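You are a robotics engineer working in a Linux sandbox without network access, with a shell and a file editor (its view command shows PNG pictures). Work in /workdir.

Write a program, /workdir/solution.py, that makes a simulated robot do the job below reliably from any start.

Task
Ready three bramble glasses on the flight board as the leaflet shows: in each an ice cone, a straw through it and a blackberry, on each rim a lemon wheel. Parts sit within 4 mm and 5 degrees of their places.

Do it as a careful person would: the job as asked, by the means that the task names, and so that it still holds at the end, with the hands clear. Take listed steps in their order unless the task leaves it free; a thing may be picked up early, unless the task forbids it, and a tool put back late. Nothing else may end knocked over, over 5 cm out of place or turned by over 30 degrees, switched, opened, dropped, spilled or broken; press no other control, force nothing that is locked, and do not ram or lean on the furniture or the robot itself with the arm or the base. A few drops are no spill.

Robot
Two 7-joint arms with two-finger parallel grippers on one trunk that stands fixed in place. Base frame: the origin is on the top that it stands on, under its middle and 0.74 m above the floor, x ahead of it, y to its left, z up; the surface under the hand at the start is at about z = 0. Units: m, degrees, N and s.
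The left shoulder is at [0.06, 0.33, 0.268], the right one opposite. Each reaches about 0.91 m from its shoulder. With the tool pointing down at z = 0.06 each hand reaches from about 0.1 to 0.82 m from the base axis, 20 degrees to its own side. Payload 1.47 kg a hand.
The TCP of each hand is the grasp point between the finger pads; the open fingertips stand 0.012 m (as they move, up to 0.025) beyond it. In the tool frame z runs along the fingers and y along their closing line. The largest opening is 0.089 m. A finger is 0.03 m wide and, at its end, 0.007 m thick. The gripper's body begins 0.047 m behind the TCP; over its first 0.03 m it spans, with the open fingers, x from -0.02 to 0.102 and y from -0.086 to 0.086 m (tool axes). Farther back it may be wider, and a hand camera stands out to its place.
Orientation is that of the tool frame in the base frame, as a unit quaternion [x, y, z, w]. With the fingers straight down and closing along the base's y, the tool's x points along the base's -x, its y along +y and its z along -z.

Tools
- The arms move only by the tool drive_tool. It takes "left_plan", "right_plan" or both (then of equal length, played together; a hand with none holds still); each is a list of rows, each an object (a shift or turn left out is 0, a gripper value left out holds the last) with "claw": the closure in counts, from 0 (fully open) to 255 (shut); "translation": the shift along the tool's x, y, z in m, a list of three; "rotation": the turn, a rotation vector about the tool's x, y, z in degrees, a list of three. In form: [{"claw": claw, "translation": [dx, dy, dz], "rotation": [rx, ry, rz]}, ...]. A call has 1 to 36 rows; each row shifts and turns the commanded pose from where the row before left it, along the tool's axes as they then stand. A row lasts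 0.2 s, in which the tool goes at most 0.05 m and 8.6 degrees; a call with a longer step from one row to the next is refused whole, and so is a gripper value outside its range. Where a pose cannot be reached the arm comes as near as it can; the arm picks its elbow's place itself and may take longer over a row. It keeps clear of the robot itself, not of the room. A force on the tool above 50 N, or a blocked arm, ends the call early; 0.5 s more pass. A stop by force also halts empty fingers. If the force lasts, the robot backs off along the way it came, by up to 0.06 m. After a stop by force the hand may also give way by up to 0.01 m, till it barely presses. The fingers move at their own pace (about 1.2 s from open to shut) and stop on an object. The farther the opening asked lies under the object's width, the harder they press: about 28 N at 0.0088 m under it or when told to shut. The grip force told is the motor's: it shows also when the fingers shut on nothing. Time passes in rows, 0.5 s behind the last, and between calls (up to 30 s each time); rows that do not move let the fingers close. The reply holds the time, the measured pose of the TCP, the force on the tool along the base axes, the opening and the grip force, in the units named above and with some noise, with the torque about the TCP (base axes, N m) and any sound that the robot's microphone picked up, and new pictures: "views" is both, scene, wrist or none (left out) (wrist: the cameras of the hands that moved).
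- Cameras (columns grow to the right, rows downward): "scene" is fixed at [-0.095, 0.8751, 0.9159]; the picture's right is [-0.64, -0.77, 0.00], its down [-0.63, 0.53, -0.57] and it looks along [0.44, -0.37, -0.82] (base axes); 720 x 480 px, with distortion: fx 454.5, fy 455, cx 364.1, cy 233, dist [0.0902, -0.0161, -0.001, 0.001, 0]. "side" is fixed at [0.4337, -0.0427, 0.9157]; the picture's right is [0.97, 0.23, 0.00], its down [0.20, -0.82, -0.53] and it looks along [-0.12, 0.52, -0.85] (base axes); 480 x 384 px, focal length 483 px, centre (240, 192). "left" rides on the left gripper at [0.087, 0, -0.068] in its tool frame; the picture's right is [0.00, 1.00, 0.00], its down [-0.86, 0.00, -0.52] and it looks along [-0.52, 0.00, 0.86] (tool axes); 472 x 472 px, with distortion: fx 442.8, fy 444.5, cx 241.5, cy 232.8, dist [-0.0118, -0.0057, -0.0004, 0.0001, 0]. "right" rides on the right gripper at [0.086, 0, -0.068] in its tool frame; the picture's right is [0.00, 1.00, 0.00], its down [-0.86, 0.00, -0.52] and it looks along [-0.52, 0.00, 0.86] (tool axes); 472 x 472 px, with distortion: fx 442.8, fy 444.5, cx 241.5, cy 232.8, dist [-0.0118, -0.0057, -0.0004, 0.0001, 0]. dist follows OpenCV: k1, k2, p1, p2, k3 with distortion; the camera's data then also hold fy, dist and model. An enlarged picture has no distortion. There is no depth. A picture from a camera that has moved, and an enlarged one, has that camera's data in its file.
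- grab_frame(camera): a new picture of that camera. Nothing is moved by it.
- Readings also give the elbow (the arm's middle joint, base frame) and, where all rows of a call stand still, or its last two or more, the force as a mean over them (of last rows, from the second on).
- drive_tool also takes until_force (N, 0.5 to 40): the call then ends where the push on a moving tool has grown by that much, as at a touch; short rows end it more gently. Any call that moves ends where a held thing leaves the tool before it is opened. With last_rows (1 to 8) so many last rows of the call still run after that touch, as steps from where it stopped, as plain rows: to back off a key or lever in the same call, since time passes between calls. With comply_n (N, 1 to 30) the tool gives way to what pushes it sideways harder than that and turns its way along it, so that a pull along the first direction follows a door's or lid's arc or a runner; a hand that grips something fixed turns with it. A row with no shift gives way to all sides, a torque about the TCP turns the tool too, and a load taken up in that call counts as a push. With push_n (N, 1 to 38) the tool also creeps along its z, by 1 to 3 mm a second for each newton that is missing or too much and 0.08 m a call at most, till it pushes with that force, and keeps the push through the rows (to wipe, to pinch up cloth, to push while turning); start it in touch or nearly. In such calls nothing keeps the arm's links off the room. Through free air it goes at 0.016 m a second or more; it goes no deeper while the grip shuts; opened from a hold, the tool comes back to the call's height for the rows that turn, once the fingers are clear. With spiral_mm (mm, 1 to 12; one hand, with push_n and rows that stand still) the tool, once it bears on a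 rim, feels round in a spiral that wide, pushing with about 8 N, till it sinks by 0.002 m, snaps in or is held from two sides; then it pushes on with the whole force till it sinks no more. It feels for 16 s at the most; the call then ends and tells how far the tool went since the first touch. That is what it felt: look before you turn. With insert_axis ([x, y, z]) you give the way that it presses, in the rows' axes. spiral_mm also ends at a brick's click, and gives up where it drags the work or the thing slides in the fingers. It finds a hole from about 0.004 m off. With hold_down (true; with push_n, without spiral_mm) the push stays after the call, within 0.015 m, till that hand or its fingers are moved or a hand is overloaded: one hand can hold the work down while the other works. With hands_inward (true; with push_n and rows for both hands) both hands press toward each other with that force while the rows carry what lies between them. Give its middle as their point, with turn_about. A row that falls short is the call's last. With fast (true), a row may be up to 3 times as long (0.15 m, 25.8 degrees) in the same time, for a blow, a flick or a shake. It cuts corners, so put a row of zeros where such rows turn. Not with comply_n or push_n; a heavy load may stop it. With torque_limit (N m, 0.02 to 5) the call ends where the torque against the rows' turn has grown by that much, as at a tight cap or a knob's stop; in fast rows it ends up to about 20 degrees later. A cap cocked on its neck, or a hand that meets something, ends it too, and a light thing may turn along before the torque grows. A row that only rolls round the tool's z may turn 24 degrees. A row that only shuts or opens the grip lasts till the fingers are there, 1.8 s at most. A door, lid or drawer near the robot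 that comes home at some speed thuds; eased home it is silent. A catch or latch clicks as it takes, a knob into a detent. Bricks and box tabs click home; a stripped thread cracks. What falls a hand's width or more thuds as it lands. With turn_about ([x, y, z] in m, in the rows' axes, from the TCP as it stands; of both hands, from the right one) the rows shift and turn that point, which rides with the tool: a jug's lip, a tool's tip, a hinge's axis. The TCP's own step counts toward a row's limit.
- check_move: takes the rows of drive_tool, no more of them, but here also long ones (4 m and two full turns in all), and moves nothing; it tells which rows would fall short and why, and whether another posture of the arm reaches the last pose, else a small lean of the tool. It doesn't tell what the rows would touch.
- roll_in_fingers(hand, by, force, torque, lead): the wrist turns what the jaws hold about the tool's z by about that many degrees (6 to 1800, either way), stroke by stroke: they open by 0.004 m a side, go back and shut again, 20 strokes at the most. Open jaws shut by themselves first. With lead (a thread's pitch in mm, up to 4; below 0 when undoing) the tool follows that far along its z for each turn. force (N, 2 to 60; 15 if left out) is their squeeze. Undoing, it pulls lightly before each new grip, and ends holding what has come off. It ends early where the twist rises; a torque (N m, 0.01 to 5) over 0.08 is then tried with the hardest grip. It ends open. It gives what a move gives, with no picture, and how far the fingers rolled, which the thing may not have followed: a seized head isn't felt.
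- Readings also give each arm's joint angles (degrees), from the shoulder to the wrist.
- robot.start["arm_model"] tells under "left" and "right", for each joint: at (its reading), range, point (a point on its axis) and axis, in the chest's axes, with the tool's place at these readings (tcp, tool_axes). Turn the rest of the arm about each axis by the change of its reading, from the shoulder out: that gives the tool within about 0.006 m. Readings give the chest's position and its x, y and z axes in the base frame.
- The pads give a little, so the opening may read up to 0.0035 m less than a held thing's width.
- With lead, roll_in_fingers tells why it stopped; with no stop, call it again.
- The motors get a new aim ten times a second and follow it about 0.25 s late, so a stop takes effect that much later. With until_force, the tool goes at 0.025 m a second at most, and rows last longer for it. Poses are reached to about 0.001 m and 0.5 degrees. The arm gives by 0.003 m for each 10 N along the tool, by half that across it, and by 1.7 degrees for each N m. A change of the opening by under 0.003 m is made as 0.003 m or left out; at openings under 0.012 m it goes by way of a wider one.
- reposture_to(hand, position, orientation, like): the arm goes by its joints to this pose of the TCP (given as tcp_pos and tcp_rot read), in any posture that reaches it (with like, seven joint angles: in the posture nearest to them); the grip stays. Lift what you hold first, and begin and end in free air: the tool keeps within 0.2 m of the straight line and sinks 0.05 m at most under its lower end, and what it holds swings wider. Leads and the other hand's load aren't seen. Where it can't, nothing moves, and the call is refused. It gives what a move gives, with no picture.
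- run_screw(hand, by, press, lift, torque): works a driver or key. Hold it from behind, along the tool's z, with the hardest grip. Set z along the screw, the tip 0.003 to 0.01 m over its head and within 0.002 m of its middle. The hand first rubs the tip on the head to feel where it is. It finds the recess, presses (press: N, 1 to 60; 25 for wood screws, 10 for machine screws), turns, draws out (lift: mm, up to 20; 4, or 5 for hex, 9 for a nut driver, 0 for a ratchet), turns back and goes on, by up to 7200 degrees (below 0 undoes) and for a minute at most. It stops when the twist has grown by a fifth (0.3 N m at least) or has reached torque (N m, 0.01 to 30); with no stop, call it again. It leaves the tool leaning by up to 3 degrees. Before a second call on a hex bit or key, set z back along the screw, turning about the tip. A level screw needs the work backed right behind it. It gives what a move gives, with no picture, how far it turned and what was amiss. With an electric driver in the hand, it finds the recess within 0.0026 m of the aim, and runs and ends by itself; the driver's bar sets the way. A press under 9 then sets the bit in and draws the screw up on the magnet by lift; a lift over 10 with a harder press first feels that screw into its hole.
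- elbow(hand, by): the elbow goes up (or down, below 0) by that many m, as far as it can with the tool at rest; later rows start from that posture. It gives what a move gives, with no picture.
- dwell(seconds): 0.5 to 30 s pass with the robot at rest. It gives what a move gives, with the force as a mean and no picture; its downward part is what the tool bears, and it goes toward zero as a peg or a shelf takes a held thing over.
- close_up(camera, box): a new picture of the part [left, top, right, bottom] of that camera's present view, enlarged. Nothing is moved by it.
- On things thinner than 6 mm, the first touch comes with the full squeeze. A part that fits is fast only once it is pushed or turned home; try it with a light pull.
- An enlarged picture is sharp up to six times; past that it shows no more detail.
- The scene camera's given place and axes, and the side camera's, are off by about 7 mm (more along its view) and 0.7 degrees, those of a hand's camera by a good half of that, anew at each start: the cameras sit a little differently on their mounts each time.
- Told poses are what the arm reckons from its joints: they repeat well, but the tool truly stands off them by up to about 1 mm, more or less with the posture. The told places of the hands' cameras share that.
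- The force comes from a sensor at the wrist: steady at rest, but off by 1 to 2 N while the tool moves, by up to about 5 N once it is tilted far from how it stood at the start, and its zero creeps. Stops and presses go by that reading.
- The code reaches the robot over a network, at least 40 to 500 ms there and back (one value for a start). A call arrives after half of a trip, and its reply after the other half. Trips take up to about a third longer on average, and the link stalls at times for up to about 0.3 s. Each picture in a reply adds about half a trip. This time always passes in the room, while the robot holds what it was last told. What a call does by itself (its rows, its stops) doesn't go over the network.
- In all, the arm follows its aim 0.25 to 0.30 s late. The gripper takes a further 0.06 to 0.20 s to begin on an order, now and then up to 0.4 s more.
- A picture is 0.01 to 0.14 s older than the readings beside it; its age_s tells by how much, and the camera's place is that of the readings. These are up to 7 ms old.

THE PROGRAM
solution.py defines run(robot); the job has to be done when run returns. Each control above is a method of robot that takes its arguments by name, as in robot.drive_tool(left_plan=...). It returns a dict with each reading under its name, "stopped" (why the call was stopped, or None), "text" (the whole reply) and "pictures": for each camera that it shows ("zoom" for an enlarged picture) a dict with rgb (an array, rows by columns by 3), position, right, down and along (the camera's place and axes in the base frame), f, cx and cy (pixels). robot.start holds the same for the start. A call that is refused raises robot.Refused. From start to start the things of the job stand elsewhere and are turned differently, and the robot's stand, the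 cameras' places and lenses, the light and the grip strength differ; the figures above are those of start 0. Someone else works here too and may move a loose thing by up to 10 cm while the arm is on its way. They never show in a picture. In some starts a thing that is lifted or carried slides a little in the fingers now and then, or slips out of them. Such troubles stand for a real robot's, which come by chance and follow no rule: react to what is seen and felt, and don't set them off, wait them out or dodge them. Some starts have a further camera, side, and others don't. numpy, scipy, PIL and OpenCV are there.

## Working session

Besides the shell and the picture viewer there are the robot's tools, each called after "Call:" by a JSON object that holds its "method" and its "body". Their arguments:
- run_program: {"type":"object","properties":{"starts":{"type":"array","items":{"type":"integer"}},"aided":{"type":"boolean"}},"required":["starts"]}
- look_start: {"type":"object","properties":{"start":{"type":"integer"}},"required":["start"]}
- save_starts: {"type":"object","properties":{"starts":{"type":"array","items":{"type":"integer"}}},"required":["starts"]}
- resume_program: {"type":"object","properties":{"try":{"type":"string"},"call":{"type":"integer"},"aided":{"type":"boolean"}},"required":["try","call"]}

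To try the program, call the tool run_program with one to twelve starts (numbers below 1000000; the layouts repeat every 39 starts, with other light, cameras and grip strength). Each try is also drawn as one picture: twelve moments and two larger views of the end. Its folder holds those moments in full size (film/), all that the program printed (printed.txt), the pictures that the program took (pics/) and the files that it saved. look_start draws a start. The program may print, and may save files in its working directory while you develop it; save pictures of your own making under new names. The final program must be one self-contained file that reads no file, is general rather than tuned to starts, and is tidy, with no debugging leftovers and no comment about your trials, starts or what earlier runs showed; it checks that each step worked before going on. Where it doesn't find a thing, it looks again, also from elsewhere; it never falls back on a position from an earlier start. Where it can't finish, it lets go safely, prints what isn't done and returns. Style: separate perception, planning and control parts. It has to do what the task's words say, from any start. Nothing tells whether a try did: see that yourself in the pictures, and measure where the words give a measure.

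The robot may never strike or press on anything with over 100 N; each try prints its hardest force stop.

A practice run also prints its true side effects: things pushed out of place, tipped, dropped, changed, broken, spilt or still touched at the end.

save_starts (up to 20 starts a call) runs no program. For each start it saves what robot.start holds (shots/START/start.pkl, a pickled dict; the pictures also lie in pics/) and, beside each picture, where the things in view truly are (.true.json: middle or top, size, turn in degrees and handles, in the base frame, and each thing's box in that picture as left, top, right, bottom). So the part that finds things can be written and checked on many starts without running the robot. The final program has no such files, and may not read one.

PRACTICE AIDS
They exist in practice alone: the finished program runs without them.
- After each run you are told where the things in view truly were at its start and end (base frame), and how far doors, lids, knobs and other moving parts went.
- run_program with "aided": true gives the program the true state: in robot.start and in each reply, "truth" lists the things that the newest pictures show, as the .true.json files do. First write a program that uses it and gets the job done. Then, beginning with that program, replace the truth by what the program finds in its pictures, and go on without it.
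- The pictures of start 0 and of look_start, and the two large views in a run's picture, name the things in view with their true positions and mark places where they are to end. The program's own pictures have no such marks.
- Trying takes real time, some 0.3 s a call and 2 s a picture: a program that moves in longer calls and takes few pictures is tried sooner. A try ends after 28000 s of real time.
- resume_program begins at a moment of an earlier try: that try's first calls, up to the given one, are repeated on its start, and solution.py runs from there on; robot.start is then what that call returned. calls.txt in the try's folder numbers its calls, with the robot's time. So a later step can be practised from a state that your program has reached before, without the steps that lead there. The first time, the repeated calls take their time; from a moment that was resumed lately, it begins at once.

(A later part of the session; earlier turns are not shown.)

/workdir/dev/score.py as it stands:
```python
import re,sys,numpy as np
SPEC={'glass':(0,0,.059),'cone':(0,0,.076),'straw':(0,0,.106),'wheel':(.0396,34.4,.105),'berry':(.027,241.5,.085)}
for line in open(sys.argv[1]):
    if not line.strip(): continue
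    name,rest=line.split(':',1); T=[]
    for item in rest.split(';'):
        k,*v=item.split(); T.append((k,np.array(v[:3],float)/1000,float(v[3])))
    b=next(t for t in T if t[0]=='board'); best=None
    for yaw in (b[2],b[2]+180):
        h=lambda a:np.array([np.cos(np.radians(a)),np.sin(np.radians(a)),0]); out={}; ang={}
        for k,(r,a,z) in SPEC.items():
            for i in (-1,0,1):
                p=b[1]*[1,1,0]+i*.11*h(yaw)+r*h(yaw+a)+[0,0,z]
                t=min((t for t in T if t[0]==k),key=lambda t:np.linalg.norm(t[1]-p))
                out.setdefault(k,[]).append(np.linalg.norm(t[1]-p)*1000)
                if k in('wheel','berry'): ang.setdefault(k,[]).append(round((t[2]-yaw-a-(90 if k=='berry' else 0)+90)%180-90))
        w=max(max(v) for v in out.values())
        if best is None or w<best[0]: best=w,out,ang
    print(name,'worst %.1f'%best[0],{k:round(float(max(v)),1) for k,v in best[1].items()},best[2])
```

```bash
cd /workdir && cat > dev/ends099.txt <<'EOF'
143: board 209 96 9 119; glass 263 -2 59 0; cone 155 192 76 0; straw 155 191 106 0; berry 129 191 87 89; wheel 190 173 105 -26; glass 210 96 59 0; cone 209 94 76 0; straw 208 95 106 0; berry 183 94 86 -90; wheel 297 -20 105 -27; glass 156 191 59 0; cone 262 -1 76 0; straw 261 -2 106 0; berry 236 -2 87 91; wheel 244 78 105 -26
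147: board 351 37 9 -92; glass 355 145 59 0; cone 355 146 76 0; straw 349 -72 106 0; berry 332 158 86 63; wheel 372 -106 105 123; glass 350 -73 59 0; cone 352 36 76 0; straw 351 37 106 0; berry 330 50 87 58; wheel 375 112 105 -57; glass 353 36 59 0; cone 350 -73 76 0; straw 354 146 106 0; berry 327 -59 86 53; wheel 373 3 105 -57
148: board 245 23 9 135; glass 169 101 59 0; cone 169 101 76 0; straw 168 100 106 0; berry 144 93 85 106; wheel 361 -62 105 -11; glass 323 -55 59 0; cone 245 23 76 0; straw 244 23 106 0; berry 220 15 85 101; wheel 284 17 105 -12; glass 246 23 59 0; cone 323 -55 76 0; straw 322 -56 106 0; berry 297 -62 86 107; wheel 208 94 105 -11
149: board 169 49 9 -96; glass 183 159 59 0; cone 183 159 76 0; straw 182 160 106 0; berry 161 175 84 53; wheel 200 124 105 -62; glass 171 49 59 0; cone 171 50 76 0; straw 170 50 106 0; berry 149 64 87 54; wheel 176 -94 105 -62; glass 158 -60 59 0; cone 158 -59 76 0; straw 156 -59 106 0; berry 135 -45 85 52; wheel 188 14 105 -62
150: board 345 3 9 -88; glass 345 3 59 0; cone 348 -109 76 0; straw 349 -109 106 0; berry 367 102 86 -120; wheel 325 -77 105 -54; glass 342 113 59 0; cone 343 113 76 0; straw 344 112 106 0; berry 369 -10 86 59; wheel 319 144 105 -54; glass 347 -109 59 0; cone 345 2 76 0; straw 347 2 106 0; berry 372 -120 87 -118; wheel 322 34 105 -54
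151: board 149 166 9 2; glass 38 160 59 0; cone 38 161 76 0; straw 39 162 106 0; berry 51 184 86 -22; wheel 227 147 105 36; glass 148 165 59 0; cone 148 166 76 0; straw 149 167 106 0; berry 159 190 87 153; wheel 117 141 105 37; glass 258 170 59 0; cone 259 170 76 0; straw 259 171 106 0; berry 270 193 86 -26; wheel 7 137 105 36
152: board 215 204 9 -90; glass 215 204 59 0; cone 217 315 76 0; straw 216 315 106 0; berry 194 328 86 -122; wheel 239 282 105 124; glass 217 314 59 0; cone 215 204 76 0; straw 214 204 106 0; berry 191 216 85 56; wheel 237 172 105 -56; glass 214 94 59 0; cone 214 94 76 0; straw 213 95 106 0; berry 191 107 87 -118; wheel 236 62 105 -56
153: board 195 576 9 35; glass 105 513 59 0; cone 105 513 76 0; straw 105 511 106 0; berry 110 486 87 11; wheel 298 675 105 -110; glass 285 638 59 0; cone 195 575 76 0; straw 195 575 106 0; berry 198 550 87 4; wheel 208 613 105 70; glass 194 576 59 0; cone 285 638 76 0; straw 286 637 106 0; berry 288 612 87 5; wheel 118 550 105 70
154: board 258 45 9 -91; glass 262 155 59 0; cone 261 155 76 0; straw 260 155 106 0; berry 239 169 86 66; wheel 277 -97 105 -57; glass 257 -65 59 0; cone 260 46 76 0; straw 259 45 106 0; berry 236 57 85 58; wheel 281 11 105 -57; glass 260 44 59 0; cone 256 -64 76 0; straw 255 -63 106 0; berry 233 -52 86 58; wheel 283 122 105 -57
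155: board 303 162 9 90; glass 305 52 59 0; cone 304 160 76 0; straw 303 52 106 0; berry 281 284 85 61; wheel 326 239 105 -55; glass 305 161 59 0; cone 304 272 76 0; straw 303 161 106 0; berry 280 173 85 -119; wheel 327 20 105 -56; glass 304 272 59 0; cone 304 52 76 0; straw 303 273 106 0; berry 281 65 87 -124; wheel 327 129 105 -55
156: board 223 578 9 133; glass 223 578 59 0; cone 299 498 76 0; straw 297 498 106 0; berry 273 491 86 99; wheel 261 569 105 -12; glass 299 497 59 0; cone 222 577 76 0; straw 222 576 106 0; berry 197 570 87 -79; wheel 186 651 105 -12; glass 148 658 59 0; cone 147 658 76 0; straw 146 657 106 0; berry 122 650 86 103; wheel 337 490 105 -12
157: board 259 393 9 -96; glass 248 283 59 0; cone 247 283 76 0; straw 246 283 106 0; berry 237 408 85 -124; wheel 290 468 105 -62; glass 259 393 59 0; cone 259 393 76 0; straw 257 393 106 0; berry 226 298 85 51; wheel 278 358 105 -61; glass 270 502 59 0; cone 270 503 76 0; straw 269 503 106 0; berry 248 518 84 53; wheel 267 248 105 -62
EOF
python3 dev/score.py dev/ends099.txt; md5sum solution.py runs/099_start157/solution.py; grep -n -i "trial\b\|start [0-9]\|debug\|TODO\|earlier run" solution.py | head; grep -n "print(" solution.py
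```

```text
143 worst 2.6 {'glass': 1.9, 'cone': 2.0, 'straw': 2.2, 'wheel': 2.2, 'berry': 2.6} {'wheel': [1, 1, 0], 'berry': [-2, 0, 0]}
147 worst 3.6 {'glass': 2.8, 'cone': 2.8, 'straw': 2.1, 'wheel': 3.6, 'berry': 3.3} {'wheel': [1, 1, 1], 'berry': [4, -2, -6]}
148 worst 2.7 {'glass': 1.8, 'cone': 1.8, 'straw': 1.4, 'wheel': 1.9, 'berry': 2.7} {'wheel': [0, -1, 0], 'berry': [0, -6, 0]}
149 worst 3.2 {'glass': 2.6, 'cone': 2.6, 'straw': 2.2, 'wheel': 1.3, 'berry': 3.2} {'wheel': [0, 0, 0], 'berry': [-2, -2, -4]}
150 worst 3.0 {'glass': 2.8, 'cone': 2.2, 'straw': 3.0, 'wheel': 2.0, 'berry': 2.5} {'wheel': [0, 0, 0], 'berry': [-2, -4, -4]}
151 worst 2.9 {'glass': 2.4, 'cone': 1.6, 'straw': 1.2, 'wheel': 1.7, 'berry': 2.9} {'wheel': [0, 1, 0], 'berry': [0, 0, 4]}
152 worst 3.1 {'glass': 2.0, 'cone': 2.2, 'straw': 2.2, 'wheel': 1.8, 'berry': 3.1} {'wheel': [0, 0, 0], 'berry': [-4, -6, 0]}
153 worst 2.9 {'glass': 1.1, 'cone': 1.1, 'straw': 2.3, 'wheel': 1.6, 'berry': 2.9} {'wheel': [1, 1, 1], 'berry': [4, -2, -2]}
154 worst 2.9 {'glass': 2.2, 'cone': 2.2, 'straw': 2.3, 'wheel': 1.5, 'berry': 2.9} {'wheel': [0, 0, 0], 'berry': [6, -2, -2]}
155 worst 2.6 {'glass': 2.2, 'cone': 2.2, 'straw': 1.0, 'wheel': 1.8, 'berry': 2.6} {'wheel': [1, 1, 0], 'berry': [0, 0, -6]}
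156 worst 2.5 {'glass': 1.1, 'cone': 1.4, 'straw': 2.5, 'wheel': 1.3, 'berry': 2.4} {'wheel': [1, 1, 1], 'berry': [-2, -4, -6]}
157 worst 2.0 {'glass': 0.8, 'cone': 0.8, 'straw': 2.0, 'wheel': 1.0, 'berry': 1.2} {'wheel': [0, 1, 0], 'berry': [-2, 0, -4]}
ed59bec78556ef40c17a8ebfe21853b7  solution.py
ed59bec78556ef40c17a8ebfe21853b7  runs/099_start157/solution.py
2427:        for trial in (0, 0.0015, -0.0015):
2436:            if self.lower(goal().shifted(trial * grip_axes(view.tool)[0])):
2865:        print(f"Stopped early: {error}.")
2868:    print(f"Not done: {'; '.join(undone)}." if undone else "All three glasses are ready.")
```

View /workdir/runs/099_start156/film.png

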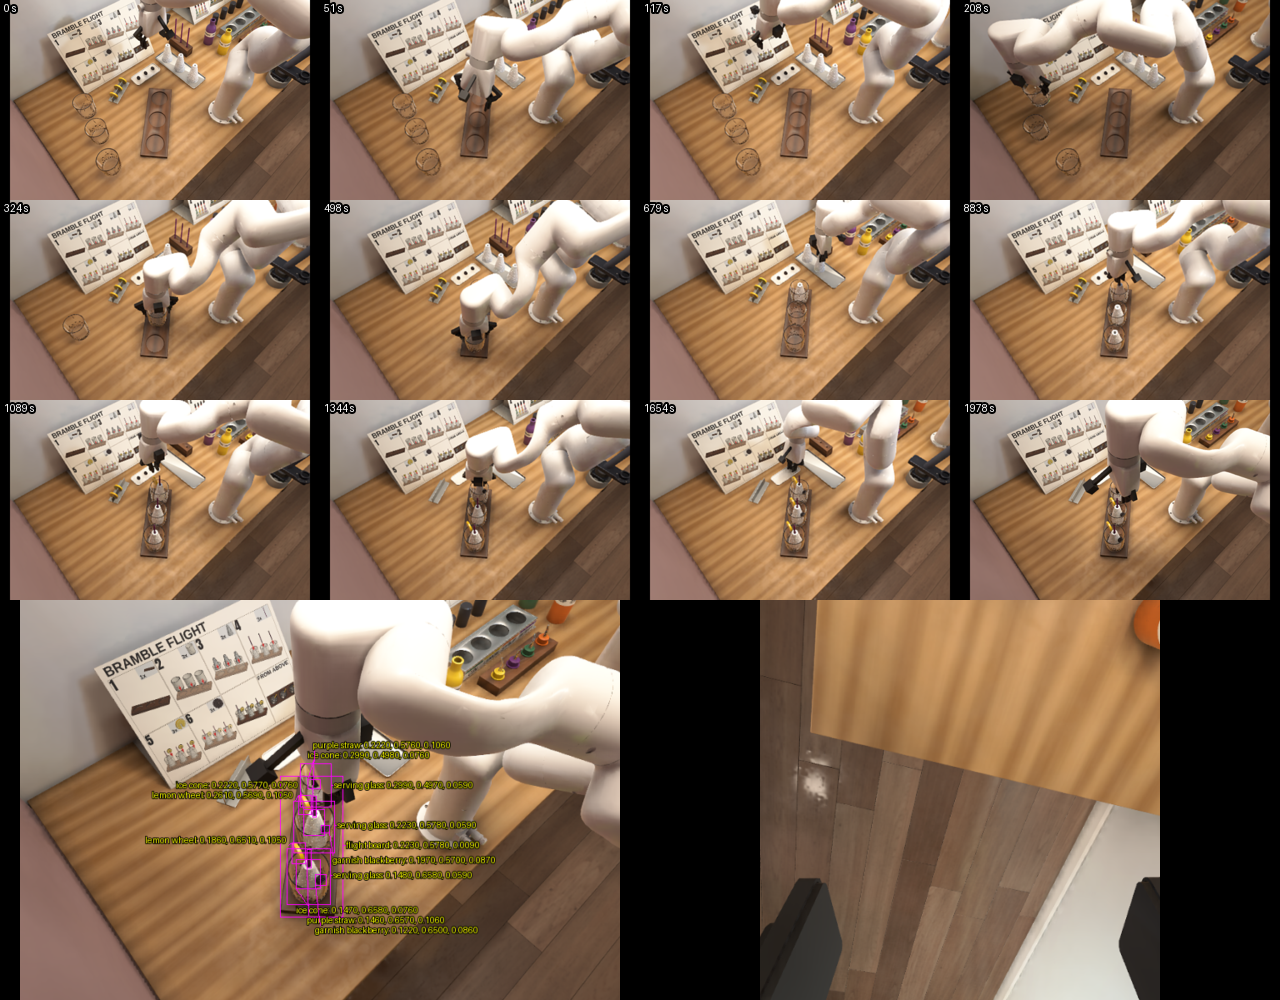

